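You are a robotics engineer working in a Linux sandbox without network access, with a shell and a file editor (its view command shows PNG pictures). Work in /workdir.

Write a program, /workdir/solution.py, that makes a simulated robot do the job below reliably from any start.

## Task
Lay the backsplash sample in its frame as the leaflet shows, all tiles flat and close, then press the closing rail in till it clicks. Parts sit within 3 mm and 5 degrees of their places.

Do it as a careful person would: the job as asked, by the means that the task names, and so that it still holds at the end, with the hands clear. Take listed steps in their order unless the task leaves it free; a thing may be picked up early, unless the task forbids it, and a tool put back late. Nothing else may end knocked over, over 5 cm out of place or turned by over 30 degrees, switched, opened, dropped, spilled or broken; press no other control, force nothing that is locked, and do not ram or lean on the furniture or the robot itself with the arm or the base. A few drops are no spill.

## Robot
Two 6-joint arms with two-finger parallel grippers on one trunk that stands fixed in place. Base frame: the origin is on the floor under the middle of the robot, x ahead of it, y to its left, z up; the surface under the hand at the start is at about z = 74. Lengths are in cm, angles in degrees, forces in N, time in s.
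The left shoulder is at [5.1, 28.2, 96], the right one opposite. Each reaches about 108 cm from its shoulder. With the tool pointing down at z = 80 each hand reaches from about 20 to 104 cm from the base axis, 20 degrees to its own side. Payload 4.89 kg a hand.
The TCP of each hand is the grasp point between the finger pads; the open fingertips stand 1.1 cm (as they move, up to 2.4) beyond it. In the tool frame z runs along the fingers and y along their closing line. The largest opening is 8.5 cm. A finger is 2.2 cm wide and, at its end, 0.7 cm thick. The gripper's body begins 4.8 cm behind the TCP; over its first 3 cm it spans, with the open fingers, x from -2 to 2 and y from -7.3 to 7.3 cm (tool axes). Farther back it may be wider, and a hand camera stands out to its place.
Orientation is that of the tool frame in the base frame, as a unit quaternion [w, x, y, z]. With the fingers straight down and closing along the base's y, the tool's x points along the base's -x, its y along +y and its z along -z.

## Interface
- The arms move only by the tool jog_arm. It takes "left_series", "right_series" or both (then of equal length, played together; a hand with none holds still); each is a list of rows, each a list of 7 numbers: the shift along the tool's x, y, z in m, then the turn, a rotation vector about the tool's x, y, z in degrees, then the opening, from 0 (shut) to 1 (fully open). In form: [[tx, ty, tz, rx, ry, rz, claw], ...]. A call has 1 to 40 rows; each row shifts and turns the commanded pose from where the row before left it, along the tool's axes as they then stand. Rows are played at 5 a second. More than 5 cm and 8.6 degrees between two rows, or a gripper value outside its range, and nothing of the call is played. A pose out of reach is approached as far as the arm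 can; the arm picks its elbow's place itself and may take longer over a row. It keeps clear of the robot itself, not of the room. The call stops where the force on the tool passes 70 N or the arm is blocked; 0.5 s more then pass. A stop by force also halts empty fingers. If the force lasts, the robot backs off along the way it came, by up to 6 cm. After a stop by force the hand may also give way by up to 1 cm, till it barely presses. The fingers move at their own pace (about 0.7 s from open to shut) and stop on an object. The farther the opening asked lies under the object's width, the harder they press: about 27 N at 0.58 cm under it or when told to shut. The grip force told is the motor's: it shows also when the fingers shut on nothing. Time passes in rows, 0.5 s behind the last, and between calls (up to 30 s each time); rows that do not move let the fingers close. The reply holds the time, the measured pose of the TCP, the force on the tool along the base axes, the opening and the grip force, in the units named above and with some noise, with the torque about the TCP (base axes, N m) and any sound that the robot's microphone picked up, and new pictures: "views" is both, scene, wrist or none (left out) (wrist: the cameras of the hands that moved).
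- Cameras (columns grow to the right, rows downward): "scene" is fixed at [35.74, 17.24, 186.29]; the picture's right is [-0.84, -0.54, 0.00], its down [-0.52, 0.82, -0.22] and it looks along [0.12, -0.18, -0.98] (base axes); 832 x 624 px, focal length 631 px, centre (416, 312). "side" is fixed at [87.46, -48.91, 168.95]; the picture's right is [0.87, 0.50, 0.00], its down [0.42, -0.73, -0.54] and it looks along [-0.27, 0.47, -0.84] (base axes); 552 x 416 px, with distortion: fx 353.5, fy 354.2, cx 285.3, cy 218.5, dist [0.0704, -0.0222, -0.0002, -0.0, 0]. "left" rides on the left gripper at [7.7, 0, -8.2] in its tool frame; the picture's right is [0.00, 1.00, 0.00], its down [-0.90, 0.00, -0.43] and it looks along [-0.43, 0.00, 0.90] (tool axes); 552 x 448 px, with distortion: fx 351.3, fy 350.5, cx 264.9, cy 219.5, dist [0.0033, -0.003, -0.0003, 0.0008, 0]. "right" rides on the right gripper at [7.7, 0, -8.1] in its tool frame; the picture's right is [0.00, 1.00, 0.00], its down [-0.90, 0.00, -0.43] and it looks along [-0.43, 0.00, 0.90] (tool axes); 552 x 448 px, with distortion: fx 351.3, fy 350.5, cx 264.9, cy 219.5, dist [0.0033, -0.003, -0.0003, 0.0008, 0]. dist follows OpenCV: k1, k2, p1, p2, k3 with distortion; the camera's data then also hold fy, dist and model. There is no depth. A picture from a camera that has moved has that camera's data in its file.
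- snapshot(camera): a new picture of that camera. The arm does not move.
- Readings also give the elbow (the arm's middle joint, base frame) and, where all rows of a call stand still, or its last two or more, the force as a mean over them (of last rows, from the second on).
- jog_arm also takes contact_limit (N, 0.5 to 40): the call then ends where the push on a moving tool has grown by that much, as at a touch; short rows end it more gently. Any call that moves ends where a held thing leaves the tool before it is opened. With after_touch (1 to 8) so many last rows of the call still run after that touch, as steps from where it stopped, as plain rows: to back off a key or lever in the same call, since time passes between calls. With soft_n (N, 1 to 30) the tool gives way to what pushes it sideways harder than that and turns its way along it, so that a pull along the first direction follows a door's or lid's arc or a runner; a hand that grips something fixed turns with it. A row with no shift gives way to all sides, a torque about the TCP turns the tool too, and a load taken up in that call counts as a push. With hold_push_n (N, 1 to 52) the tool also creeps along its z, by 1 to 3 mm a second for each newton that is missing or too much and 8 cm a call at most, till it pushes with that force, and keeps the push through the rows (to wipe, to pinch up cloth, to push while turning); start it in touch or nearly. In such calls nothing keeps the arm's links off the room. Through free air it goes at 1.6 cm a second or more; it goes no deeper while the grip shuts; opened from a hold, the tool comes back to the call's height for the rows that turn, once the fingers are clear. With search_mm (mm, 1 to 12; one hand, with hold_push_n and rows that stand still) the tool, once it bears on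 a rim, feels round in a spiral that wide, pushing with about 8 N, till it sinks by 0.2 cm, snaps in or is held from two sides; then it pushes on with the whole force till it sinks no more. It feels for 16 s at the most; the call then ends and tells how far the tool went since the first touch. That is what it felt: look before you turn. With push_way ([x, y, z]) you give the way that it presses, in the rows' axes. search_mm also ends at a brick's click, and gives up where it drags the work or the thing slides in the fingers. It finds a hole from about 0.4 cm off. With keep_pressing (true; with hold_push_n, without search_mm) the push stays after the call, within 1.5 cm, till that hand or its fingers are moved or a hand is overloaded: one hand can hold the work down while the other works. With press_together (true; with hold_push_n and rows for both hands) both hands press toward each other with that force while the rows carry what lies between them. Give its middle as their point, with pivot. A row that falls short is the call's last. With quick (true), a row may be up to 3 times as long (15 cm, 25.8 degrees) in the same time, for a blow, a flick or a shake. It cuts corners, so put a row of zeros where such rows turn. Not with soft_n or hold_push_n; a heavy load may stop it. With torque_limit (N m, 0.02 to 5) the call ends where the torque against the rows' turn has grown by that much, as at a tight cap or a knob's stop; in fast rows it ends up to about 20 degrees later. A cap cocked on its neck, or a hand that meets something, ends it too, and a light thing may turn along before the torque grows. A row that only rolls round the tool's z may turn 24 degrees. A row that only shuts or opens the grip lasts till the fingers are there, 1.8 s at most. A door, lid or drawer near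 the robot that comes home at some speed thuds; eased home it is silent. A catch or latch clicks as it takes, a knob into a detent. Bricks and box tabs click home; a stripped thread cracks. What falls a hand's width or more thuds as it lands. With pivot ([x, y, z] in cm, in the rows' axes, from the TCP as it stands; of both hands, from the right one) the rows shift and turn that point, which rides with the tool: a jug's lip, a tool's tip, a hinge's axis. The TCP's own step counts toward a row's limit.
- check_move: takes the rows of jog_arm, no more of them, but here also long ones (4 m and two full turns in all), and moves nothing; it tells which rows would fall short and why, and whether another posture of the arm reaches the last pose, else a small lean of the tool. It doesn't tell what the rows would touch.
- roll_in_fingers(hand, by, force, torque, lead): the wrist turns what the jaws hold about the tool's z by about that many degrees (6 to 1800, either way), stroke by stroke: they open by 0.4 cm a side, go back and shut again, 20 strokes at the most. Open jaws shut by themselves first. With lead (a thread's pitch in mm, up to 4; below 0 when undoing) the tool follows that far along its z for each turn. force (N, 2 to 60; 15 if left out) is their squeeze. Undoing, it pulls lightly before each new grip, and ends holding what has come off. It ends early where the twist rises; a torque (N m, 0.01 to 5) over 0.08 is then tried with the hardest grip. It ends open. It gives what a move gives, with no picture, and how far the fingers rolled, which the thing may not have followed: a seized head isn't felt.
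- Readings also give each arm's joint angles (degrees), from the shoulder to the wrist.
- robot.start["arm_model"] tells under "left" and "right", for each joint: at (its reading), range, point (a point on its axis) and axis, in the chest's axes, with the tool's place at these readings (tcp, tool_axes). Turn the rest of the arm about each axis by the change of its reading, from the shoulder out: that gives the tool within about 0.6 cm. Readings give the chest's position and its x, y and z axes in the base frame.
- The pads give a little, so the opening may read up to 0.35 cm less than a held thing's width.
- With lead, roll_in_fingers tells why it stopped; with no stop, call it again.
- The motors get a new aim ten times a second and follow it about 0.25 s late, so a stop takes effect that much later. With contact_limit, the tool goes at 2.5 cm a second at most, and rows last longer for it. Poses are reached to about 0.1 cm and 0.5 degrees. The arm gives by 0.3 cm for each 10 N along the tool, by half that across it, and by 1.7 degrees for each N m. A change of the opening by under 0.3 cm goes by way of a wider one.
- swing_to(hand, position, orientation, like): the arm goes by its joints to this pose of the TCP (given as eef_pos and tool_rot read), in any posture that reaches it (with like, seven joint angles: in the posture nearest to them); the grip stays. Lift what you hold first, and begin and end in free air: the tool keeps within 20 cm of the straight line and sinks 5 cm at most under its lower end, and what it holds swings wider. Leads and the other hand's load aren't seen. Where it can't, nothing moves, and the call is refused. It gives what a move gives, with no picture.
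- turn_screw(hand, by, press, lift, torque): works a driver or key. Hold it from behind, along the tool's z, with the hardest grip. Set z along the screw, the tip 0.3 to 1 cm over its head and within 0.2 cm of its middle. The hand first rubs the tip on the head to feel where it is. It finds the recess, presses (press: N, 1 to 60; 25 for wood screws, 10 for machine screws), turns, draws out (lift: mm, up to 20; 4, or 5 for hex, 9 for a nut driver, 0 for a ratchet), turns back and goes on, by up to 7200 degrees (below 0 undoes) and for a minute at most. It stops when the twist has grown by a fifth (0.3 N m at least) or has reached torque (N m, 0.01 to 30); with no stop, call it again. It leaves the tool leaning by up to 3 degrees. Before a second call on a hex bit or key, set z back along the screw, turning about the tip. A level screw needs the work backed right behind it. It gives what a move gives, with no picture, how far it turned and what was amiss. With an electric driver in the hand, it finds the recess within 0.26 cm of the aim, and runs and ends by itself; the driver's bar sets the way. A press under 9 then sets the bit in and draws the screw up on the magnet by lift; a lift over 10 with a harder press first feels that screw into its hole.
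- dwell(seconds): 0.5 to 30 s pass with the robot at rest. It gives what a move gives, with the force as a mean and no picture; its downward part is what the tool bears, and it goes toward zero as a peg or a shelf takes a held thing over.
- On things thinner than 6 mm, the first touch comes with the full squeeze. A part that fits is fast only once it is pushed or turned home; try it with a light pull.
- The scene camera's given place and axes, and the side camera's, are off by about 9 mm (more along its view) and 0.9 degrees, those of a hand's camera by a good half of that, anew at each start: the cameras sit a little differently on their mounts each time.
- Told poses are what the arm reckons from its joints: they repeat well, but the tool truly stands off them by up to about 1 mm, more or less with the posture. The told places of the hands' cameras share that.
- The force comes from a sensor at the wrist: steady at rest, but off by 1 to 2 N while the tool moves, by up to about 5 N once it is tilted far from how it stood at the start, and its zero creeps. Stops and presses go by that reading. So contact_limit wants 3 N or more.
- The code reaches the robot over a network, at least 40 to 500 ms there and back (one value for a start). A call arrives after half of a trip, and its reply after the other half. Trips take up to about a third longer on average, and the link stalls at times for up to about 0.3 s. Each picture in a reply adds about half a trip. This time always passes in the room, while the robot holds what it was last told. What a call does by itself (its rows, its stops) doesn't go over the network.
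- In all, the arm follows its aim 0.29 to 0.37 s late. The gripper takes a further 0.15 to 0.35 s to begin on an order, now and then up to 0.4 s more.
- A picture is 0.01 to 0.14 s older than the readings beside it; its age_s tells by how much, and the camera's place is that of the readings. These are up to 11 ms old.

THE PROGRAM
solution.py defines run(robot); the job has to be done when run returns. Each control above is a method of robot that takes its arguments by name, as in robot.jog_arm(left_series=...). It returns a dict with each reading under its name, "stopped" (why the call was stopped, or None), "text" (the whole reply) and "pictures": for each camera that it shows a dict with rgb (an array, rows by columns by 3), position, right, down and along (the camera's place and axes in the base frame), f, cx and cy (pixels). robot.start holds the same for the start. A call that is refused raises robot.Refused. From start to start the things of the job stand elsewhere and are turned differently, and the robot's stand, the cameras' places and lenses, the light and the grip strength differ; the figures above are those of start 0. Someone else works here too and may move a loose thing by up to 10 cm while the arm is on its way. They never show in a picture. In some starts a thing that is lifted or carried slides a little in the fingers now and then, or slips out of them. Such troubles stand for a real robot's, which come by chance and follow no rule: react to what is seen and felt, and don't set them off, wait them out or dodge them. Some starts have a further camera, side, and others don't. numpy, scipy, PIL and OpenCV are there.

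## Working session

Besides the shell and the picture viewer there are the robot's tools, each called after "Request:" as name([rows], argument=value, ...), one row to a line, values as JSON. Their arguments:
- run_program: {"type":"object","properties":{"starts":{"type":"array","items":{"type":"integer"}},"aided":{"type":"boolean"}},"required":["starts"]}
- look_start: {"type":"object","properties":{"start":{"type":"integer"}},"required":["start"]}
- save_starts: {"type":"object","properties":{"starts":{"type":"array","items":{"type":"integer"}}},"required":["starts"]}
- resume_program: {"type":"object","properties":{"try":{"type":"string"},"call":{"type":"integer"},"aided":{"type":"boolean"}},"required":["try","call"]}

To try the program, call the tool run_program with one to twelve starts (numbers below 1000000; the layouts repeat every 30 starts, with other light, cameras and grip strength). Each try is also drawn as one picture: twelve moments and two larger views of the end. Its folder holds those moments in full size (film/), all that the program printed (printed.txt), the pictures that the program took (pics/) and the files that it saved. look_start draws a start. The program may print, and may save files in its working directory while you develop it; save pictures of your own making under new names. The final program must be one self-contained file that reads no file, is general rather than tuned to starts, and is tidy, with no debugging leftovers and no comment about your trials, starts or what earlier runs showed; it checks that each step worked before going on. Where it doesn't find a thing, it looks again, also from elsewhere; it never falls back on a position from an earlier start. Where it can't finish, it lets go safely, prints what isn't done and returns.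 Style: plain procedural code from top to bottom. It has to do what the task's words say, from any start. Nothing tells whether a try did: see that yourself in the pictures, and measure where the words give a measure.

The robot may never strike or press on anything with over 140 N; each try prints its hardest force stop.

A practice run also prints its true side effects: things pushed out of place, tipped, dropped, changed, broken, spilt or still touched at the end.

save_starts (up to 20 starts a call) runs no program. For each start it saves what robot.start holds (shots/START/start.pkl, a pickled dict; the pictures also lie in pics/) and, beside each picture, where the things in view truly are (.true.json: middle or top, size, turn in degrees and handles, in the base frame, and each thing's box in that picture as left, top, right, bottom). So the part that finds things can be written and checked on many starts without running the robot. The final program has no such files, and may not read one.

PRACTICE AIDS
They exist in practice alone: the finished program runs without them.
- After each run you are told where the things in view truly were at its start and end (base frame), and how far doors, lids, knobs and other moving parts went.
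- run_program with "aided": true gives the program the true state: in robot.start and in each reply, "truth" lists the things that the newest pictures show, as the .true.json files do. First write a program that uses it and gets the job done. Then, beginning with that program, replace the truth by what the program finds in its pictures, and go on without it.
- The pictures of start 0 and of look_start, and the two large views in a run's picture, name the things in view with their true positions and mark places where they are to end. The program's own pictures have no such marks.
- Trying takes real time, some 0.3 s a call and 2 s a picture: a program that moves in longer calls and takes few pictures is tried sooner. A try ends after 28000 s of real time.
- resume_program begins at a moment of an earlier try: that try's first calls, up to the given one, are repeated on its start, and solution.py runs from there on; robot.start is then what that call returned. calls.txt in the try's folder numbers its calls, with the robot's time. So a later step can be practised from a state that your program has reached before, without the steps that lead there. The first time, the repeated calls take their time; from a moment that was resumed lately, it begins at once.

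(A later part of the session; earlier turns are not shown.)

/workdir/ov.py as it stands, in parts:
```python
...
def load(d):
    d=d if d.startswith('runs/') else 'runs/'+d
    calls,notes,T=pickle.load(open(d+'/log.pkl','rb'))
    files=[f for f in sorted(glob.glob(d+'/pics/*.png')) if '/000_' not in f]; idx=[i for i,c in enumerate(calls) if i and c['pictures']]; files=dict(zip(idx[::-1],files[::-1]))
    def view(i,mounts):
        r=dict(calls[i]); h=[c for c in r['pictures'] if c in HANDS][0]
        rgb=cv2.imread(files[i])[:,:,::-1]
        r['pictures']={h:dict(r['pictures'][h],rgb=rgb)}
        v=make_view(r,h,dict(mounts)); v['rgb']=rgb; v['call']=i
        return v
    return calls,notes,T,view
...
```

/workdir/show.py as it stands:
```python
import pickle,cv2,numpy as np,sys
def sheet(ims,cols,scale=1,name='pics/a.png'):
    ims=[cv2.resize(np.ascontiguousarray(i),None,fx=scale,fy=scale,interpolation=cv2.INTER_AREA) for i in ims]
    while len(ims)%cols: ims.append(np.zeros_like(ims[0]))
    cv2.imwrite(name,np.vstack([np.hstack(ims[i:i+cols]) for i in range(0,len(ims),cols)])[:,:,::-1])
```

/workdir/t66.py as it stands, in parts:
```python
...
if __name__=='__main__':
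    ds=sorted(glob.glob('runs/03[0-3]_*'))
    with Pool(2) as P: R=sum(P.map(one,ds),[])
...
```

View /workdir/pics/a.png

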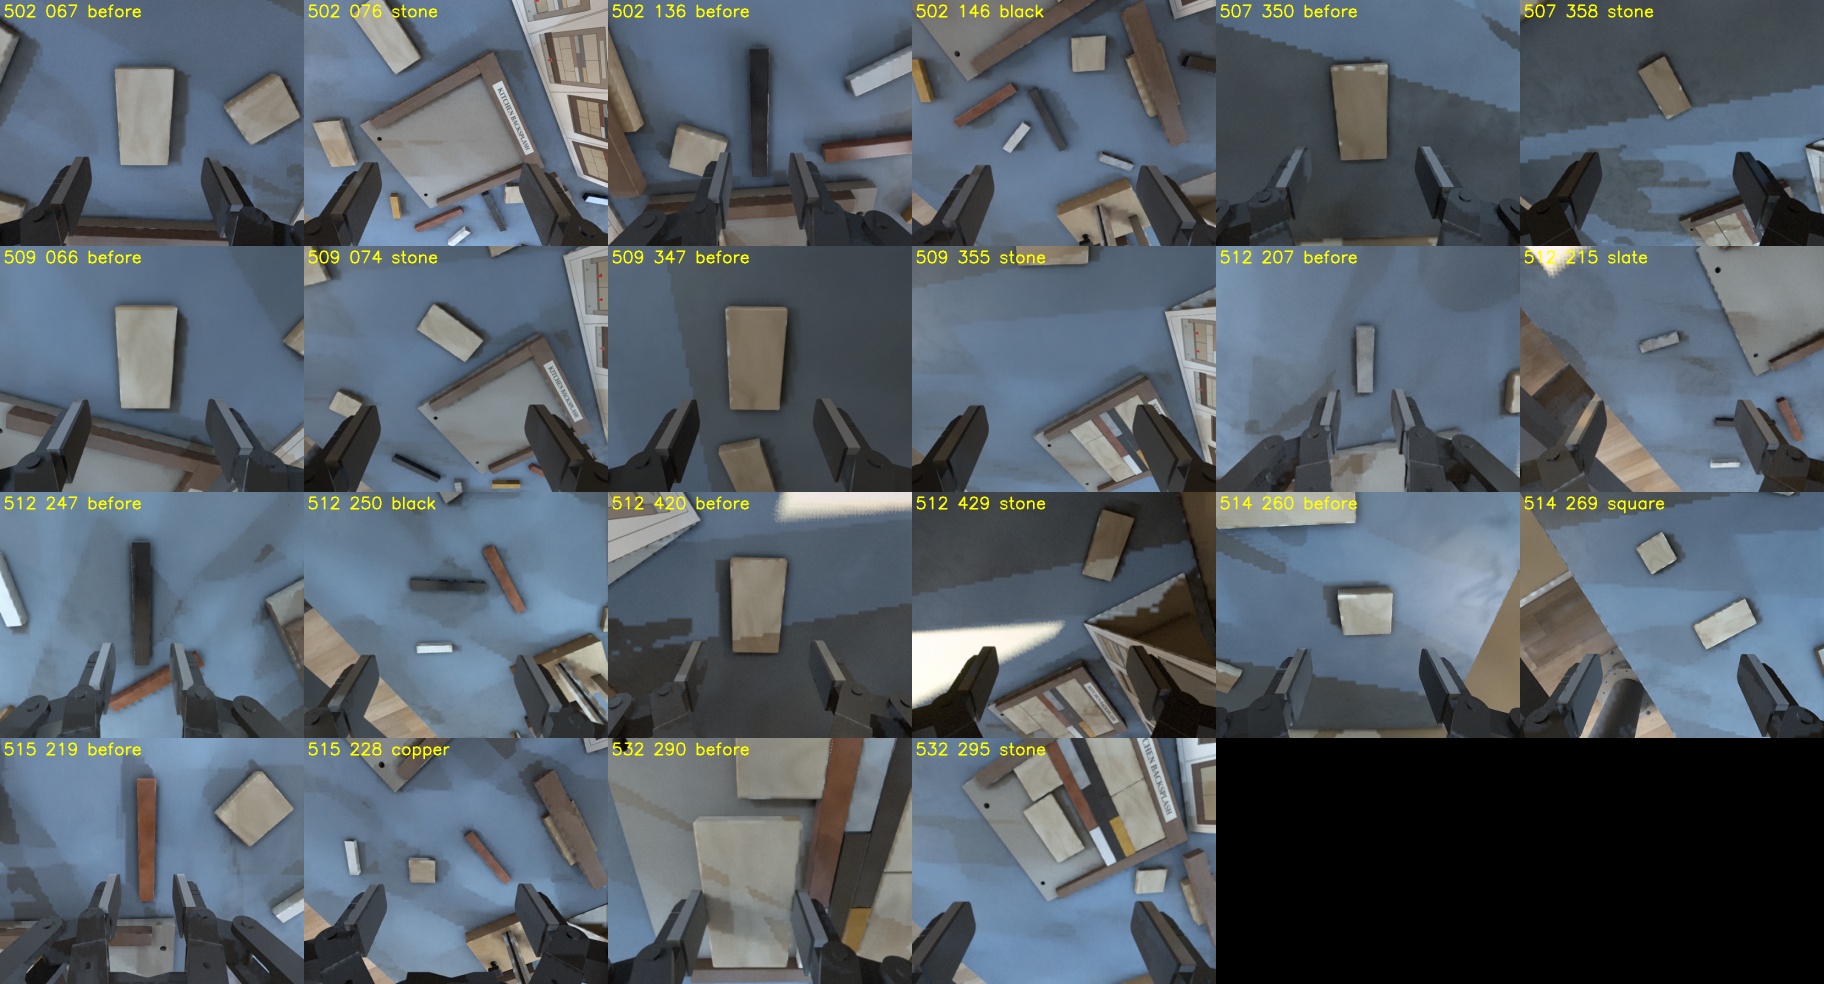

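```bash
cd /workdir && cat runs/036_start507/pics/350_left.json | head -c 700; echo; cat src/c_arms.py | grep -v "^ *note(" | sed -n '/^def play/,/^def look_at/p'
```

```text
{"position": [59.92, 31.67, 91.43], "right": [-0.9986, 0.0526, 0.0001], "down": [0.0476, 0.9023, 0.4285], "along": [0.0224, 0.4279, -0.9035], "f": 351.3, "cx": 264.9, "cy": 219.5, "fy": 350.5, "dist": [0.0033, -0.003, -0.0003, 0.0008, 0], "model": "radial", "age_s": 0.028}
def play(job, hand, poses, opening=None, **options):
    """Lead a hand through poses, one row each. Returns why it was stopped, or None."""
    holding = job.held and job.held.hand == hand
    if opening is not None and not holding:
        job.claw[hand] = float(np.clip(opening / FULL_OPENING, 0, 1))
    for first in range(0, len(poses), 40):
        part = [job.aim[hand]] + poses[first:first + 40]
        rows = [(step_between(a, b) / (100, 100, 100, 1, 1, 1)).tolist() + [job.claw[hand]]
                for a, b in zip(part, part[1:])]
        job.reading = job.robot.jog_arm(**{hand + "_series": rows}, views="none", **options)
        stopped, here, way = job.reading["stopped"], where(job, hand), (part[-1] - part[0])[:3, 3]
        job.sounds += [text for text in job.reading["text"].splitlines() if text.startswith("heard")]
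        job.aim[hand] = part[-1]
        if stopped and "row's line" in stopped:
            job.aim[hand] = shifted(part[-1], way * ((here - part[-1])[:3, 3] @ way) / max(way @ way, 1e-9))
        elif stopped or "hold_push_n" in options:
            job.aim[hand] = here
        elif np.linalg.norm((here - part[-1])[:3, 3]) > 0.6:
            job.aim[hand], stopped = here, "fell short"
        if holding and job.reading[hand + "_width"] < job.held.size[1] - 0.4:
            last_pose, job.held = here @ job.held.pose, None
            raise Lost(last_pose)
        if stopped:
            return stopped
    return None


def move(job, hand, goal, pace=2.0, opening=None):
    return play(job, hand, line(hand, job.aim[hand], goal, pace), opening)


def feel(job, hand, goal, limit=4.0, pace=0.15):
    """Go to goal but stop at a touch."""
    return play(job, hand, line(hand, job.aim[hand], goal, pace), contact_limit=limit)


def set_fingers(job, hand, opening):
    play(job, hand, [job.aim[hand]] * 4, opening)


def rise(job, hand, height, pace=1.5):
    return move(job, hand, shifted(job.aim[hand], (0, 0, height)), pace)


def back_off(job, hand, distance, pace=1.5):
    """Draw the hand back along its fingers."""
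    return move(job, hand, moved(job.aim[hand], (0, 0, -distance, 0, 0, 0)), pace)


def look(job, hand):
    """Let the hand settle and take its picture. The aim, which drifts on long ways, is tied to the reading again."""
    job.reading = job.robot.jog_arm(**{hand + "_series": [[0] * 6 + [job.claw[hand]]]}, views="wrist")
    job.aim[hand] = moved(job.aim[hand], step_between(job.aim[hand], where(job, hand)) * np.repeat((0.8, 0.25), 3))
    return make_view(job.reading, hand, job.mounts)


def travel(job, hand, goal, opening=None, pace=4.0):
    """Go to goal through free air: straight if that is clear, else by the least crowded detour."""
    start = job.aim[hand]
    best = line(hand, start, goal, pace)
    if crowding(job, hand, best) > crowding(job, hand, [start, goal]) + 5:
        detours = [[shifted(end, (0, 0, max(start[2, 3], goal[2, 3], TABLE + height) - end[2, 3]))
                    for end in (start, goal)] for height in (0, 16, 24, 34)]
        detours += [[shifted(end, (x - end[0, 3], y - end[1, 3], 0))] for end in (start, goal)
                    for x in (40, 52, 64, 76, 88) for y in np.linspace(start[1, 3], goal[1, 3], 3)]
        ways = [best] + [sum((line(hand, a, b, pace) for a, b in zip([start] + vias, vias + [goal])), [])
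                         for vias in detours if reachable(hand, *vias)]
        best = min(ways, key=lambda way: crowding(job, hand, way) + len(way))
    stopped = play(job, hand, best, opening)
    if stopped:
        print("The", hand, "hand was stopped on its way:", stopped)
    return stopped


def take_turn(job, hand):
    """Get the other hand out of the way."""
    job.hand = hand
    park(job, HANDS[hand == "left"])


def park(job, hand):
    goal = tool_down((38, 38 * side_of(hand), TABLE + 40), 0)
    if np.linalg.norm(goal - job.aim[hand]) > 1:
        travel(job, hand, goal, FULL_OPENING)


def look_at(job, hand, point, distance, yaw=None, slant=0.25):
```

```bash
cd /workdir && cat > t75.py <<'EOF'
import glob,numpy as np
np.set_printoptions(precision=1,suppress=True,linewidth=200)
EV={'502':[67,136],'507':[350],'509':[66,347],'512':[207,247,420],'514':[260],'515':[219],'532':[290]}
for s,ev in EV.items():
    d='runs/036_start'+s; t=np.array([float(l.split()[1]) for l in open(d+'/calls.txt')]); dt=np.diff(np.r_[0,t])
    N=[int(f.split('/')[-1][:3]) for f in sorted(glob.glob(d+'/pics/*.png')) if '/000_' not in f]
    print(s,len(t),N[:6],N[-1],'first dt',dt[:12])
EOF
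python3 t75.py; python3 - <<'EOF'
import sys; sys.path.insert(0,'/workdir')
import os; os.chdir('/workdir')
from ov import *
calls,notes,T,view=load('033_start480') if glob.glob('runs/033_start480') else load(sorted(glob.glob('runs/033_*'))[0])
idx=[i for i,c in enumerate(calls) if i and c['pictures']]
d='runs/033_start480' if glob.glob('runs/033_start480') else sorted(glob.glob('runs/033_*'))[0]
N=[int(f.split('/')[-1][:3]) for f in sorted(glob.glob(d+'/pics/*.png')) if '/000_' not in f]
print([(a,b-a) for a,b in zip(idx,N)])
from collections import Counter
C=Counter()
for d in sorted(glob.glob('runs/03[0-3]_*')):
    calls,_,_,_=load(d)
    for c in calls[1:]:
        if c.get('stopped') and 'touch' not in c['stopped']: C[re.sub('[0-9.-]+','',c['stopped'])[:90]]+=1
print(C.most_common(6))
EOF
```

```text
502 384 [6, 9, 11, 14, 16, 19] 420 first dt [1.2 1.4 2.5 1.4 1.1 2.7 1.2 3.2 1.9 2.1 1.1 1.8]
507 365 [6, 8, 11, 13, 15, 18] 397 first dt [1.1 0.9 2.3 1.3 0.9 2.3 0.9 2.  0.8 1.6 0.9 1.3]
509 383 [6, 9, 11, 14, 16, 19] 417 first dt [1.5 1.4 2.4 2.1 1.2 2.7 1.1 2.4 1.1 1.9 1.2 1.7]
512 433 [6, 8, 11, 13, 16, 18] 467 first dt [1.4 1.1 2.2 2.2 0.9 2.5 1.  2.1 0.9 1.7 1.  1.4]
514 371 [6, 8, 11, 13, 15, 18] 404 first dt [1.6 1.1 2.1 2.4 0.9 2.1 0.9 2.  0.8 1.6 0.9 1.3]
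515 375 [6, 8, 11, 13, 16, 18] 411 first dt [1.2 0.9 2.4 2.1 1.  2.5 1.  2.1 1.  1.7 1.1 1.5]
532 386 [6, 8, 11, 13, 15, 18] 419 first dt [1.1 1.  2.1 2.1 0.9 2.4 0.9 2.1 1.  1.5 0.9 1.4]
[(5, 1), (7, 1), (9, 2), (11, 2), (13, 3), (15, 3), (17, 3), (20, 4), (22, 5), (24, 6), (26, 6), (28, 6), (30, 7), (32, 7), (34, 8), (36, 8), (38, 9), (40, 10), (43, 11), (45, 12), (47, 12), (49, 13), (51, 14), (57, 15), (70, 18), (72, 19), (80, 20), (82, 20), (84, 21), (86, 22), (92, 23), (107, 25), (110, 26), (116, 26), (129, 28), (131, 29), (137, 29), (150, 31), (152, 31), (158, 32), (171, 33), (173, 34), (179, 34), (192, 35), (194, 36), (196, 36), (202, 36), (215, 37), (217, 37), (223, 38), (236, 39), (238, 39), (244, 40), (258, 40), (261, 41), (267, 41), (280, 42), (282, 42), (288, 42), (302, 43), (304, 43), (310, 44), (323, 44), (325, 44), (331, 45), (345, 45), (348, 46), (350, 46), (356, 46), (369, 47), (371, 47), (373, 47), (376, 47), (378, 47), (384, 48)]
[('stopped in row  (right hand): the force on the tool changed by as much as was asked; the c', 589), ('stopped in row  (left hand): the force on the tool changed by as much as was asked; the co', 558), ('stopped in row  (left hand): the held thing left the tool; the commanded pose is now the m', 24), ('stopped in row  (right hand): it sank and bears again, or is held from two sides; the comm', 18), ('stopped in row  (right hand): the held thing left the tool; the commanded pose is now the ', 9), ('stopped in row  (left hand): it sank and bears again, or is held from two sides; the comma', 3)]
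```

```bash
cd /workdir && cat > t76.py <<'EOF'
from ov import *
np.set_printoptions(precision=1)
TO=[]
for d in sorted(glob.glob('runs/033_*')):
    calls,_,_,_=load(d); idx=[i for i,c in enumerate(calls) if i and c['pictures']]
    N=[int(f.split('/')[-1][:3]) for f in sorted(glob.glob(d+'/pics/*.png')) if '/000_' not in f]
    t=np.array([float(l.split()[1]) for l in open(d+'/calls.txt')]); dt=np.diff(np.r_[0,t])
    for i,c in enumerate(calls):
        if i and c.get('stopped') and 'left the tool' in c['stopped']:
            k=max(j for j in idx if j<i); n=min(j for j in idx if j>i); print('dev slip',d[-3:],'at +%d'%(i-k),dt[k-1:n])
EV={'502':[67,136],'507':[350],'509':[66,347],'512':[207,247,420],'514':[260],'515':[219],'532':[290]}
for s,ev in EV.items():
    d='runs/036_start'+s; t=np.array([float(l.split()[1]) for l in open(d+'/calls.txt')]); dt=np.diff(np.r_[0,t])
    N=[int(f.split('/')[-1][:3]) for f in sorted(glob.glob(d+'/pics/*.png')) if '/000_' not in f]
    base=np.percentile(dt,4); C=np.full((len(N),60),1e9); B=np.zeros((len(N),60),int)
    for k,n in enumerate(N):
        for o in range(60):
            if 0<n-o<=len(dt):
                prev=[(C[k-1,p],p) for p in range(max(0,o-3),o+1) if N[k-1]-p<n-o-1] if k else [(0 if o<3 else 1e9,0)]
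                if prev: C[k,o],B[k,o]=min(prev)[0]+min(abs(dt[n-o-1]-base),1.5),min(prev)[1]
    o=int(C[-1].argmin()); I=[]
    for k in range(len(N)-1,-1,-1): I.insert(0,N[k]-o); o=B[k,o]
    for e in ev: k=N.index(e); print(s,e,dt[I[k]-1:I[k+1]])
EOF
python3 t76.py
```

```text
dev slip 471 at +5 [0.9 1.5 2.1 2.1 1.9 2.6 1.5 4.3 0.9]
dev slip 478 at +5 [1.  1.8 2.2 2.3 2.1 2.6 1.6 3.5 1.1]
dev slip 480 at +5 [1.  1.5 2.1 2.1 1.9 2.3 1.5 2.7 0.9]
dev slip 482 at +5 [0.9 1.4 2.1 2.1 1.9 3.7 1.5 1.6 0.9]
dev slip 482 at +5 [0.9 1.5 2.1 2.1 1.9 2.1 1.5 4.7 0.9]
dev slip 483 at +4 [1.  1.7 2.2 2.3 2.6 1.7 3.2 1.1]
dev slip 483 at +4 [1.1 1.5 2.3 2.3 2.4 1.4 2.1 1.1]
dev slip 484 at +5 [0.9 1.5 2.1 2.2 1.9 0.8 1.8 1. ]
dev slip 484 at +5 [1.  1.5 2.1 2.2 2.  2.6 1.5 2.  1. ]
dev slip 484 at +5 [0.9 1.5 2.2 1.9 2.  2.7 1.6 6.  0.9]
dev slip 484 at +5 [1.  1.5 2.2 2.6 1.9 2.4 1.6 5.7 1. ]
dev slip 485 at +4 [1.2 1.8 2.4 2.4 2.4 1.8 2.8 1.2]
dev slip 486 at +5 [1.2 1.7 2.3 3.  2.2 2.8 1.7 1.9 1.2]
502 67 [1.8 2.4 2.3 2.2 2.4 1.7 1.8 1.1]
502 136 [1.1 1.8 2.3 2.4 2.3 1.9 1.4 6.2 1.1]
507 350 [0.8 1.4 2.1 2.1 2.1 1.5 6.1 0.9]
509 66 [1.2 1.8 2.3 2.4 2.3 1.8 2.4 1.1]
509 347 [1.1 1.8 2.4 2.4 2.2 2.3 1.8 3.  1.2]
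512 207 [1.  1.5 2.2 2.1 2.  1.1 1.4 3.4 0.9]
512 247 [0.9 2.2 3.  0.9]
512 420 [0.9 1.6 2.1 2.4 2.8 1.8 1.1 5.4 1. ]
514 260 [0.9 1.4 2.1 2.5 2.7 1.7 1.1 6.6 0.9]
515 219 [1.  1.5 2.2 2.2 2.2 1.8 1.2 6.4 1. ]
532 290 [0.9 1.7 1.8 1.5 0.9]
```

```bash
cd /workdir; md5sum solution.py
```

```text
1f3e0737ea81c09aec49124ed3b6bb0d  solution.py
```

Request:
run_program(starts=[522,523,527,528,529,533,534,538,541,544])

```text
start 522: the program ran to its end; ended at 1041 s after 436 calls; force stops 0; side effects: none; picture: runs/037_start522/film.png
truly, at the start (base frame, cm): sample frame middle [67.2, -4.4, 75.3], turned -87.0 degrees; stone tile middle [85.3, 37.0, 74.6], turned -166.0 degrees; stone tile middle [36.6, 20.5, 74.6], turned 128.0 degrees; black strip middle [58.8, -26.2, 74.6], turned -53.0 degrees; amber strip middle [56.1, -38.9, 74.6], turned -154.0 degrees; slate strip middle [44.7, -37.0, 74.6], turned -49.0 degrees; black strip middle [67.9, -31.4, 74.6], turned -105.0 degrees; copper strip middle [43.0, -18.3, 74.6], turned 83.0 degrees; pearl strip middle [48.6, -23.3, 74.6], turned 66.0 degrees; square stone tile middle [55.2, 26.9, 74.6], turned 53.0 degrees; stone tile middle [40.1, -4.2, 74.6], turned 130.0 degrees; square stone tile middle [83.4, -32.7, 74.6], turned -6.0 degrees; stone tile middle [59.9, 15.4, 74.6], turned 108.0 degrees; stone tile middle [70.2, 25.4, 74.6], turned -83.0 degrees; closing rail middle [76.6, -35.3, 75.9], turned -90.0 degrees; rail holder middle [76.6, -35.3, 74.8], turned -90.0 degrees
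truly, at the end (base frame, cm): sample frame middle [67.2, -4.4, 75.3], turned -87.0 degrees; stone tile middle [59.6, 0.3, 76.0], turned 93.0 degrees; stone tile middle [36.6, 20.5, 74.6], turned 128.0 degrees; black strip middle [71.3, -0.7, 76.0], turned -87.0 degrees; amber strip middle [71.8, -10.7, 76.0], turned -88.0 degrees; slate strip middle [69.5, 2.3, 76.0], turned -87.0 degrees; black strip middle [70.0, -7.8, 76.0], turned -88.0 degrees; copper strip middle [68.0, -0.8, 76.0], turned -87.0 degrees; pearl strip middle [68.5, -10.9, 76.0], turned 93.0 degrees; square stone tile middle [64.5, 3.1, 76.0], turned 3.0 degrees; stone tile middle [64.9, -4.4, 76.0], turned 93.0 degrees; square stone tile middle [65.2, -11.9, 76.0], turned 3.0 degrees; stone tile middle [74.5, 1.0, 76.0], turned 93.0 degrees; stone tile middle [75.0, -9.0, 76.0], turned 93.0 degrees; closing rail middle [77.6, -35.3, 75.9], turned -90.0 degrees; drilled stile middle [58.6, -52.5, 85.4], turned -90.0 degrees
Looking for the stone part.
Stopped: no stone part was found. Not done: stone, rail

start 523: the program ran to its end; ended at 809 s after 356 calls; force stops 0; side effects: none; picture: runs/037_start523/film.png
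truly, at the start (base frame, cm): sample frame middle [69.7, -3.9, 75.3], turned -87.0 degrees; stone tile middle [51.5, 22.8, 74.6], turned -148.0 degrees; stone tile middle [49.1, 35.7, 74.6], turned -120.0 degrees; black strip middle [56.1, -30.8, 74.6], turned -140.0 degrees; amber strip middle [67.2, -40.3, 74.6], turned -94.0 degrees; slate strip middle [44.1, -30.5, 74.6], turned 86.0 degrees; black strip middle [75.7, -26.8, 74.6], turned -103.0 degrees; copper strip middle [67.3, -27.4, 74.6], turned -60.0 degrees; pearl strip middle [37.3, -36.6, 74.6], turned 54.0 degrees; square stone tile middle [94.6, 19.5, 74.6], turned 125.0 degrees; stone tile middle [67.7, 19.0, 74.6], turned -59.0 degrees; square stone tile middle [72.5, -42.6, 74.6], turned 88.0 degrees; stone tile middle [46.8, 0.3, 74.6], turned -116.0 degrees; stone tile middle [78.4, 17.1, 74.6], turned -92.0 degrees; closing rail middle [82.8, -37.9, 75.9], turned -87.0 degrees; drilled stile middle [63.6, -52.5, 85.4], turned -90.0 degrees
truly, at the end (base frame, cm): sample frame middle [69.7, -3.9, 75.3], turned -87.0 degrees; stone tile middle [62.1, 0.8, 76.0], turned 93.0 degrees; stone tile middle [62.5, -9.2, 76.0], turned -87.0 degrees; black strip middle [72.4, -7.3, 76.0], turned -87.0 degrees; amber strip middle [74.2, -10.3, 76.0], turned 93.0 degrees; slate strip middle [72.0, 2.7, 76.0], turned -87.0 degrees; black strip middle [73.8, -0.2, 76.0], turned 93.0 degrees; copper strip middle [70.5, -0.4, 76.0], turned -87.0 degrees; pearl strip middle [70.9, -10.4, 76.0], turned 93.0 degrees; square stone tile middle [67.0, 3.5, 76.0], turned 93.0 degrees; stone tile middle [77.4, -8.5, 76.0], turned 93.0 degrees; square stone tile middle [67.6, -11.5, 76.0], turned -177.0 degrees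; stone tile middle [67.3, -3.9, 76.0], turned 92.0 degrees; stone tile middle [77.0, 1.5, 76.0], turned -87.0 degrees; closing rail middle [58.2, -4.4, 75.8], turned -87.0 degrees; drilled stile middle [63.6, -52.5, 85.4], turned -90.0 degrees
All tiles are laid and the rail has clicked in.

start 527: the program ran to its end; ended at 916 s after 369 calls; force stops 0; side effects: none; picture: runs/037_start527/film.png
truly, at the start (base frame, cm): sample frame middle [76.8, 2.4, 75.3], turned -90.0 degrees; stone tile middle [53.6, -0.3, 74.6], turned -95.0 degrees; stone tile middle [66.9, 25.9, 74.6], turned -155.0 degrees; black strip middle [78.0, -19.7, 74.6], turned -136.0 degrees; amber strip middle [56.6, -11.3, 74.6], turned 87.0 degrees; slate strip middle [81.7, -40.2, 74.6], turned -117.0 degrees; black strip middle [73.3, -29.0, 74.6], turned 179.0 degrees; copper strip middle [43.9, -36.4, 74.6], turned -95.0 degrees; pearl strip middle [68.5, -21.7, 74.6], turned 73.0 degrees; square stone tile middle [81.4, 22.2, 74.6], turned 119.0 degrees; stone tile middle [48.7, 15.4, 74.6], turned 112.0 degrees; square stone tile middle [98.1, -34.6, 74.6], turned -19.0 degrees; stone tile middle [82.0, 44.3, 74.6], turned 20.0 degrees; stone tile middle [90.9, 32.1, 74.6], turned 14.0 degrees; closing rail middle [87.6, -27.8, 75.9], turned -90.0 degrees; drilled stile middle [68.6, -47.5, 85.4], turned -90.0 degrees
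truly, at the end (base frame, cm): sample frame middle [76.8, 2.4, 75.3], turned -90.0 degrees; stone tile middle [84.4, -2.6, 76.0], turned 90.0 degrees; stone tile middle [84.4, 7.5, 76.0], turned 90.0 degrees; black strip middle [81.1, 5.9, 76.0], turned 90.0 degrees; amber strip middle [81.1, -4.1, 76.0], turned 90.0 degrees; slate strip middle [79.4, 8.9, 76.0], turned 90.0 degrees; black strip middle [79.4, -1.1, 76.0], turned -90.0 degrees; copper strip middle [77.7, 5.9, 76.0], turned -90.0 degrees; pearl strip middle [77.8, -4.1, 76.0], turned 90.0 degrees; square stone tile middle [74.4, 9.9, 76.0], turned 0.0 degrees; stone tile middle [74.4, 2.5, 76.0], turned 90.0 degrees; square stone tile middle [74.4, -5.1, 76.0], turned 90.0 degrees; stone tile middle [69.5, -2.6, 76.0], turned 90.0 degrees; stone tile middle [69.4, 7.4, 76.0], turned -90.0 degrees; closing rail middle [65.3, 2.3, 75.8], turned 90.0 degrees; drilled stile middle [68.6, -47.5, 85.4], turned -90.0 degrees
Looking for the stone part.
All tiles are laid and the rail has clicked in.

start 528: the program ran to its end; ended at 974 s after 432 calls; force stops 0; side effects: none; picture: runs/037_start528/film.png
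truly, at the start (base frame, cm): sample frame middle [64.7, 0.7, 75.3], turned -93.0 degrees; stone tile middle [56.9, 24.5, 74.6], turned -83.0 degrees; stone tile middle [33.4, 16.1, 74.6], turned 25.0 degrees; black strip middle [45.8, 13.6, 74.6], turned 101.0 degrees; amber strip middle [40.0, -19.8, 74.6], turned 84.0 degrees; slate strip middle [54.3, -34.2, 74.6], turned -157.0 degrees; black strip middle [42.6, -36.5, 74.6], turned 164.0 degrees; copper strip middle [52.1, -18.9, 74.6], turned 173.0 degrees; pearl strip middle [40.9, -4.3, 74.6], turned -5.0 degrees; square stone tile middle [45.4, 32.4, 74.6], turned -110.0 degrees; stone tile middle [79.2, 34.2, 74.6], turned 104.0 degrees; square stone tile middle [57.2, -26.2, 74.6], turned -166.0 degrees; stone tile middle [68.3, 38.6, 74.6], turned -150.0 degrees; stone tile middle [67.9, 22.9, 74.6], turned -98.0 degrees; closing rail middle [68.2, -30.3, 75.9], turned -70.0 degrees; rail holder middle [68.2, -30.3, 74.8], turned -70.0 degrees
truly, at the end (base frame, cm): sample frame middle [64.8, 0.7, 75.3], turned -93.0 degrees; stone tile middle [72.1, -4.6, 76.0], turned 87.0 degrees; stone tile middle [62.4, 0.9, 76.0], turned -93.0 degrees; black strip middle [69.2, 4.0, 76.0], turned 87.0 degrees; amber strip middle [68.7, -6.0, 76.0], turned 87.0 degrees; slate strip middle [67.7, 7.1, 76.0], turned 87.0 degrees; black strip middle [67.2, -3.0, 76.0], turned -93.0 degrees; copper strip middle [65.9, 4.1, 76.0], turned 87.0 degrees; pearl strip middle [65.4, -5.9, 76.0], turned 88.0 degrees; square stone tile middle [62.7, 8.3, 76.0], turned 177.0 degrees; stone tile middle [57.1, -3.9, 76.0], turned 88.0 degrees; square stone tile middle [62.0, -6.6, 76.0], turned -93.0 degrees; stone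 tile middle [57.6, 6.1, 76.0], turned 87.0 degrees; stone tile middle [72.5, 5.4, 76.0], turned 87.0 degrees; closing rail middle [53.3, 1.2, 75.8], turned -93.0 degrees; drilled stile middle [58.6, -47.5, 85.4], turned -90.0 degrees
Looking for the stone part.
Looking for the amber part.
Looking for the stone part.
All tiles are laid and the rail has clicked in.

start 529: the program ran to its end; ended at 934 s after 367 calls; force stops 0; side effects: none; picture: runs/037_start529/film.png
truly, at the start (base frame, cm): sample frame middle [63.6, -4.2, 75.3], turned -90.0 degrees; stone tile middle [37.4, 6.2, 74.6], turned 84.0 degrees; stone tile middle [51.8, 16.2, 74.6], turned 87.0 degrees; black strip middle [39.0, -18.7, 74.6], turned 51.0 degrees; amber strip middle [36.9, -38.9, 74.6], turned 52.0 degrees; slate strip middle [47.6, -32.1, 74.6], turned 57.0 degrees; black strip middle [67.6, -25.1, 74.6], turned 87.0 degrees; copper strip middle [55.6, -37.6, 74.6], turned -98.0 degrees; pearl strip middle [53.4, -20.7, 74.6], turned 147.0 degrees; square stone tile middle [55.8, 33.1, 74.6], turned -42.0 degrees; stone tile middle [59.8, 19.4, 74.6], turned -106.0 degrees; square stone tile middle [69.8, -37.6, 74.6], turned -167.0 degrees; stone tile middle [68.7, 34.0, 74.6], turned -27.0 degrees; stone tile middle [75.3, 18.6, 74.6], turned 90.0 degrees; closing rail middle [80.3, -36.3, 75.9], turned -91.0 degrees; drilled stile middle [58.6, -52.5, 85.4], turned -90.0 degrees
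truly, at the end (base frame, cm): sample frame middle [63.6, -4.2, 75.3], turned -90.0 degrees; stone tile middle [56.3, 0.9, 76.0], turned 90.0 degrees; stone tile middle [61.2, -4.1, 76.0], turned 89.0 degrees; black strip middle [66.2, -7.8, 76.0], turned 89.0 degrees; amber strip middle [67.8, -10.8, 76.0], turned 89.0 degrees; slate strip middle [66.2, 2.3, 76.0], turned -90.0 degrees; black strip middle [67.9, -0.7, 76.0], turned -90.0 degrees; copper strip middle [64.6, -0.7, 76.0], turned -90.0 degrees; pearl strip middle [64.5, -10.7, 76.0], turned -91.0 degrees; square stone tile middle [61.3, 3.4, 76.0], turned 180.0 degrees; stone tile middle [71.1, -9.2, 76.0], turned -91.0 degrees; square stone tile middle [61.1, -11.7, 76.0], turned -91.0 degrees; stone tile middle [56.1, -9.1, 76.0], turned 90.0 degrees; stone tile middle [71.2, 0.8, 76.0], turned 90.0 degrees; closing rail middle [52.1, -4.1, 75.8], turned -90.0 degrees; drilled stile middle [58.6, -52.5, 85.4], turned -90.0 degrees
Looking for the stone part.
All tiles are laid and the rail has clicked in.

start 533: the program ran to its end; ended at 1155 s after 463 calls; force stops 0; side effects: none; picture: runs/037_start533/film.png
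truly, at the start (base frame, cm): sample frame middle [61.3, -4.0, 75.3], turned -90.0 degrees; stone tile middle [40.0, -5.2, 74.6], turned -136.0 degrees; stone tile middle [58.0, 19.0, 74.6], turned -7.0 degrees; black strip middle [50.7, -21.5, 74.6], turned -11.0 degrees; amber strip middle [49.3, -38.8, 74.6], turned 45.0 degrees; slate strip middle [35.1, -39.5, 74.6], turned 139.0 degrees; black strip middle [64.8, -38.8, 74.6], turned -80.0 degrees; copper strip middle [40.1, -29.7, 74.6], turned 169.0 degrees; pearl strip middle [57.9, -31.8, 74.6], turned 130.0 degrees; square stone tile middle [53.4, 35.7, 74.6], turned -166.0 degrees; stone tile middle [36.2, 19.7, 74.6], turned -174.0 degrees; square stone tile middle [35.8, -47.8, 74.6], turned -65.0 degrees; stone tile middle [66.8, 35.0, 74.6], turned -72.0 degrees; stone tile middle [70.2, 16.8, 74.6], turned 80.0 degrees; closing rail middle [72.1, -33.7, 75.9], turned -93.0 degrees; drilled stile middle [53.6, -52.5, 85.4], turned -90.0 degrees
truly, at the end (base frame, cm): sample frame middle [61.3, -3.9, 75.3], turned -90.0 degrees; stone tile middle [68.9, -8.9, 76.0], turned -90.0 degrees; stone tile middle [58.9, -3.9, 76.0], turned 91.0 degrees; black strip middle [65.5, -0.4, 76.0], turned -90.0 degrees; amber strip middle [65.6, -10.5, 76.0], turned 90.0 degrees; slate strip middle [63.9, 2.6, 76.0], turned 90.0 degrees; black strip middle [63.9, -7.5, 76.0], turned 90.0 degrees; copper strip middle [62.2, -0.4, 76.0], turned 90.0 degrees; pearl strip middle [62.3, -10.5, 76.0], turned -90.0 degrees; square stone tile middle [58.9, 3.6, 76.0], turned 90.0 degrees; stone tile middle [53.9, 1.1, 76.0], turned 90.0 degrees; square stone tile middle [59.0, -11.5, 76.0], turned 89.0 degrees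; stone tile middle [53.9, -8.9, 76.0], turned 90.0 degrees; stone tile middle [68.8, 1.1, 76.0], turned -90.0 degrees; closing rail middle [49.8, -4.0, 75.8], turned -90.0 degrees; drilled stile middle [53.6, -52.5, 85.4], turned -90.0 degrees
Looking for the copper part.
Looking for the square part.
All tiles are laid and the rail has clicked in.

start 534: the program ran to its end; ended at 766 s after 371 calls; force stops 0; side effects: none; picture: runs/037_start534/film.png
truly, at the start (base frame, cm): sample frame middle [43.8, 0.4, 75.3], turned -22.0 degrees; stone tile middle [39.7, 26.7, 74.6], turned -64.0 degrees; stone tile middle [51.9, 29.4, 74.6], turned 70.0 degrees; black strip middle [49.0, -26.6, 74.6], turned -9.0 degrees; amber strip middle [73.5, -5.9, 74.6], turned -25.0 degrees; slate strip middle [64.2, -36.3, 74.6], turned 49.0 degrees; black strip middle [42.5, -20.0, 74.6], turned 172.0 degrees; copper strip middle [41.9, -32.7, 74.6], turned -13.0 degrees; pearl strip middle [63.4, -16.2, 74.6], turned -65.0 degrees; square stone tile middle [62.9, 31.8, 74.6], turned 58.0 degrees; stone tile middle [64.2, 3.8, 74.6], turned 94.0 degrees; square stone tile middle [55.8, -37.8, 74.6], turned 164.0 degrees; stone tile middle [65.8, 41.8, 74.6], turned 156.0 degrees; stone tile middle [67.7, 15.1, 74.6], turned 176.0 degrees; closing rail middle [78.7, -28.6, 75.9], turned -93.0 degrees; rail holder middle [78.7, -28.6, 74.8], turned -93.0 degrees
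truly, at the end (base frame, cm): sample frame middle [43.8, 0.4, 75.3], turned -22.0 degrees; stone tile middle [41.9, 9.3, 76.0], turned -22.0 degrees; stone tile middle [36.3, -4.7, 76.0], turned -22.0 degrees; black strip middle [48.0, 1.5, 76.0], turned 158.0 degrees; amber strip middle [51.4, 1.9, 76.0], turned 158.0 degrees; slate strip middle [38.7, 5.2, 76.0], turned -22.0 degrees; black strip middle [42.1, 5.6, 76.0], turned 158.0 degrees; copper strip middle [40.9, 2.6, 76.0], turned -22.0 degrees; pearl strip middle [50.2, -1.1, 76.0], turned 158.0 degrees; square stone tile middle [35.9, 1.0, 76.0], turned 68.0 degrees; stone tile middle [51.2, 5.6, 76.0], turned 158.0 degrees; square stone tile middle [49.8, -4.6, 76.0], turned -22.0 degrees; stone tile middle [45.7, -8.3, 76.0], turned -22.0 degrees; stone tile middle [42.8, -1.8, 76.0], turned 158.0 degrees; closing rail middle [39.5, -10.3, 75.8], turned 158.0 degrees; drilled stile middle [58.6, -52.5, 85.4], turned -90.0 degrees
Looking for the stone part.
All tiles are laid and the rail has clicked in.

start 538: the program ran to its end; ended at 821 s after 363 calls; force stops 0; side effects: none; picture: runs/037_start538/film.png
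truly, at the start (base frame, cm): sample frame middle [68.0, 3.8, 75.3], turned 91.0 degrees; stone tile middle [97.2, 33.0, 74.6], turned -47.0 degrees; stone tile middle [56.4, 49.5, 74.6], turned 99.0 degrees; black strip middle [41.3, -18.1, 74.6], turned 178.0 degrees; amber strip middle [62.9, -31.8, 74.6], turned -5.0 degrees; slate strip middle [44.8, -33.8, 74.6], turned 65.0 degrees; black strip middle [48.6, -8.4, 74.6], turned 69.0 degrees; copper strip middle [61.3, -18.6, 74.6], turned -75.0 degrees; pearl strip middle [55.2, -24.4, 74.6], turned 75.0 degrees; square stone tile middle [59.5, 32.3, 74.6], turned 52.0 degrees; stone tile middle [49.7, 33.0, 74.6], turned 66.0 degrees; square stone tile middle [90.9, -29.2, 74.6], turned -87.0 degrees; stone tile middle [85.5, 40.0, 74.6], turned 72.0 degrees; stone tile middle [70.6, 25.8, 74.6], turned 141.0 degrees; closing rail middle [73.1, -22.3, 75.2], turned 73.0 degrees; drilled stile middle [63.6, -42.5, 85.4], turned -90.0 degrees
truly, at the end (base frame, cm): sample frame middle [68.0, 3.8, 75.3], turned 91.0 degrees; stone tile middle [75.5, -1.1, 76.0], turned 91.0 degrees; stone tile middle [75.3, 8.9, 76.0], turned -89.0 degrees; black strip middle [65.3, 7.2, 76.0], turned 91.0 degrees; amber strip middle [63.6, 10.2, 76.0], turned -89.0 degrees; slate strip middle [65.6, -2.8, 76.0], turned 91.0 degrees; black strip middle [63.8, 0.1, 76.0], turned 91.0 degrees; copper strip middle [67.2, 0.3, 76.0], turned 91.0 degrees; pearl strip middle [66.9, 10.3, 76.0], turned -89.0 degrees; square stone tile middle [70.2, 11.3, 76.0], turned 1.0 degrees; stone tile middle [60.3, 8.5, 76.0], turned -89.0 degrees; square stone tile middle [70.6, -3.7, 76.0], turned 1.0 degrees; stone tile middle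 [70.4, 3.8, 76.0], turned 91.0 degrees; stone tile middle [60.5, -1.4, 76.0], turned -89.0 degrees; closing rail middle [79.5, 4.0, 75.8], turned -89.0 degrees; drilled stile middle [63.6, -42.5, 85.4], turned -90.0 degrees
All tiles are laid and the rail has clicked in.

start 541: the program ran to its end; ended at 815 s after 353 calls; force stops 0; side effects: none; picture: runs/037_start541/film.png
truly, at the start (base frame, cm): sample frame middle [66.8, -4.2, 75.3], turned 8.0 degrees; stone tile middle [38.3, 7.7, 74.6], turned -87.0 degrees; stone tile middle [33.2, 22.7, 74.6], turned -117.0 degrees; black strip middle [42.0, -24.9, 74.6], turned 13.0 degrees; amber strip middle [62.2, -32.5, 74.6], turned 34.0 degrees; slate strip middle [62.1, -43.9, 74.6], turned 45.0 degrees; black strip middle [67.2, -22.1, 74.6], turned -175.0 degrees; copper strip middle [36.9, -7.9, 74.6], turned 73.0 degrees; pearl strip middle [51.2, -33.3, 74.6], turned -126.0 degrees; square stone tile middle [86.4, 38.0, 74.6], turned -101.0 degrees; stone tile middle [64.1, 17.0, 74.6], turned -90.0 degrees; square stone tile middle [41.9, -38.0, 74.6], turned -110.0 degrees; stone tile middle [52.4, 31.5, 74.6], turned 63.0 degrees; stone tile middle [76.8, 19.8, 74.6], turned -98.0 degrees; closing rail middle [78.4, -32.6, 75.9], turned -91.0 degrees; rail holder middle [78.4, -32.6, 74.8], turned -91.0 degrees
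truly, at the end (base frame, cm): sample frame middle [66.8, -4.2, 75.3], turned 8.0 degrees; stone tile middle [67.1, -6.7, 76.0], turned 8.0 degrees; stone tile middle [72.7, -10.9, 76.0], turned -172.0 degrees; black strip middle [69.9, -1.1, 76.0], turned -172.0 degrees; amber strip middle [72.7, 0.9, 76.0], turned -172.0 degrees; slate strip middle [60.0, -2.5, 76.0], turned -172.0 degrees; black strip middle [62.7, -0.5, 76.0], turned -172.0 degrees; copper strip middle [63.2, -3.7, 76.0], turned 8.0 degrees; pearl strip middle [73.1, -2.3, 76.0], turned -172.0 degrees; square stone tile middle [74.5, -5.5, 76.0], turned -82.0 degrees; stone tile middle [60.7, 2.6, 76.0], turned 8.0 degrees; square stone tile middle [59.7, -7.7, 76.0], turned -82.0 degrees; stone tile middle [62.8, -12.3, 76.0], turned 8.0 degrees; stone tile middle [70.6, 4.0, 76.0], turned -172.0 degrees; closing rail middle [68.4, -15.6, 75.8], turned 8.0 degrees; drilled stile middle [58.6, -52.5, 85.4], turned -90.0 degrees
All tiles are laid and the rail has clicked in.

start 544: the program ran to its end; ended at 851 s after 364 calls; force stops 0; side effects: none; picture: runs/037_start544/film.png
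truly, at the start (base frame, cm): sample frame middle [76.6, 5.0, 75.3], turned -94.0 degrees; stone tile middle [57.6, 16.6, 74.6], turned -92.0 degrees; stone tile middle [52.6, 30.2, 74.6], turned 0.0 degrees; black strip middle [64.3, -25.4, 74.6], turned 97.0 degrees; amber strip middle [49.6, 4.2, 74.6], turned -120.0 degrees; slate strip middle [45.6, -10.4, 74.6], turned -58.0 degrees; black strip middle [78.7, -19.5, 74.6], turned 66.0 degrees; copper strip middle [69.2, -16.2, 74.6], turned -86.0 degrees; pearl strip middle [78.5, -35.3, 74.6], turned -148.0 degrees; square stone tile middle [47.1, 41.0, 74.6], turned 90.0 degrees; stone tile middle [86.3, 27.4, 74.6], turned 159.0 degrees; square stone tile middle [47.4, -27.5, 74.6], turned 102.0 degrees; stone tile middle [69.1, 49.0, 74.6], turned 139.0 degrees; stone tile middle [99.5, 46.5, 74.6], turned 63.0 degrees; closing rail middle [87.0, -24.4, 75.9], turned -94.0 degrees; drilled stile middle [68.6, -42.5, 85.4], turned -90.0 degrees
truly, at the end (base frame, cm): sample frame middle [76.6, 5.0, 75.3], turned -94.0 degrees; stone tile middle [83.8, -0.5, 76.0], turned 86.0 degrees; stone tile middle [74.3, 5.2, 76.0], turned -95.0 degrees; black strip middle [79.0, 1.2, 76.0], turned -94.0 degrees; amber strip middle [80.4, -1.9, 76.0], turned -94.0 degrees; slate strip middle [79.7, 11.3, 76.0], turned -94.0 degrees; black strip middle [81.1, 8.2, 76.0], turned -94.0 degrees; copper strip middle [77.9, 8.4, 76.0], turned 86.0 degrees; pearl strip middle [77.1, -1.6, 76.0], turned 86.0 degrees; square stone tile middle [74.9, 12.7, 76.0], turned -94.0 degrees; stone tile middle [84.5, 9.4, 76.0], turned 86.0 degrees; square stone tile middle [73.6, -2.2, 76.0], turned 176.0 degrees; stone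 tile middle [69.6, 10.6, 76.0], turned 86.0 degrees; stone tile middle [68.9, 0.6, 76.0], turned 85.0 degrees; closing rail middle [65.2, 5.9, 75.8], turned 86.0 degrees; drilled stile middle [68.6, -42.5, 85.4], turned -90.0 degrees
All tiles are laid and the rail has clicked in.
```

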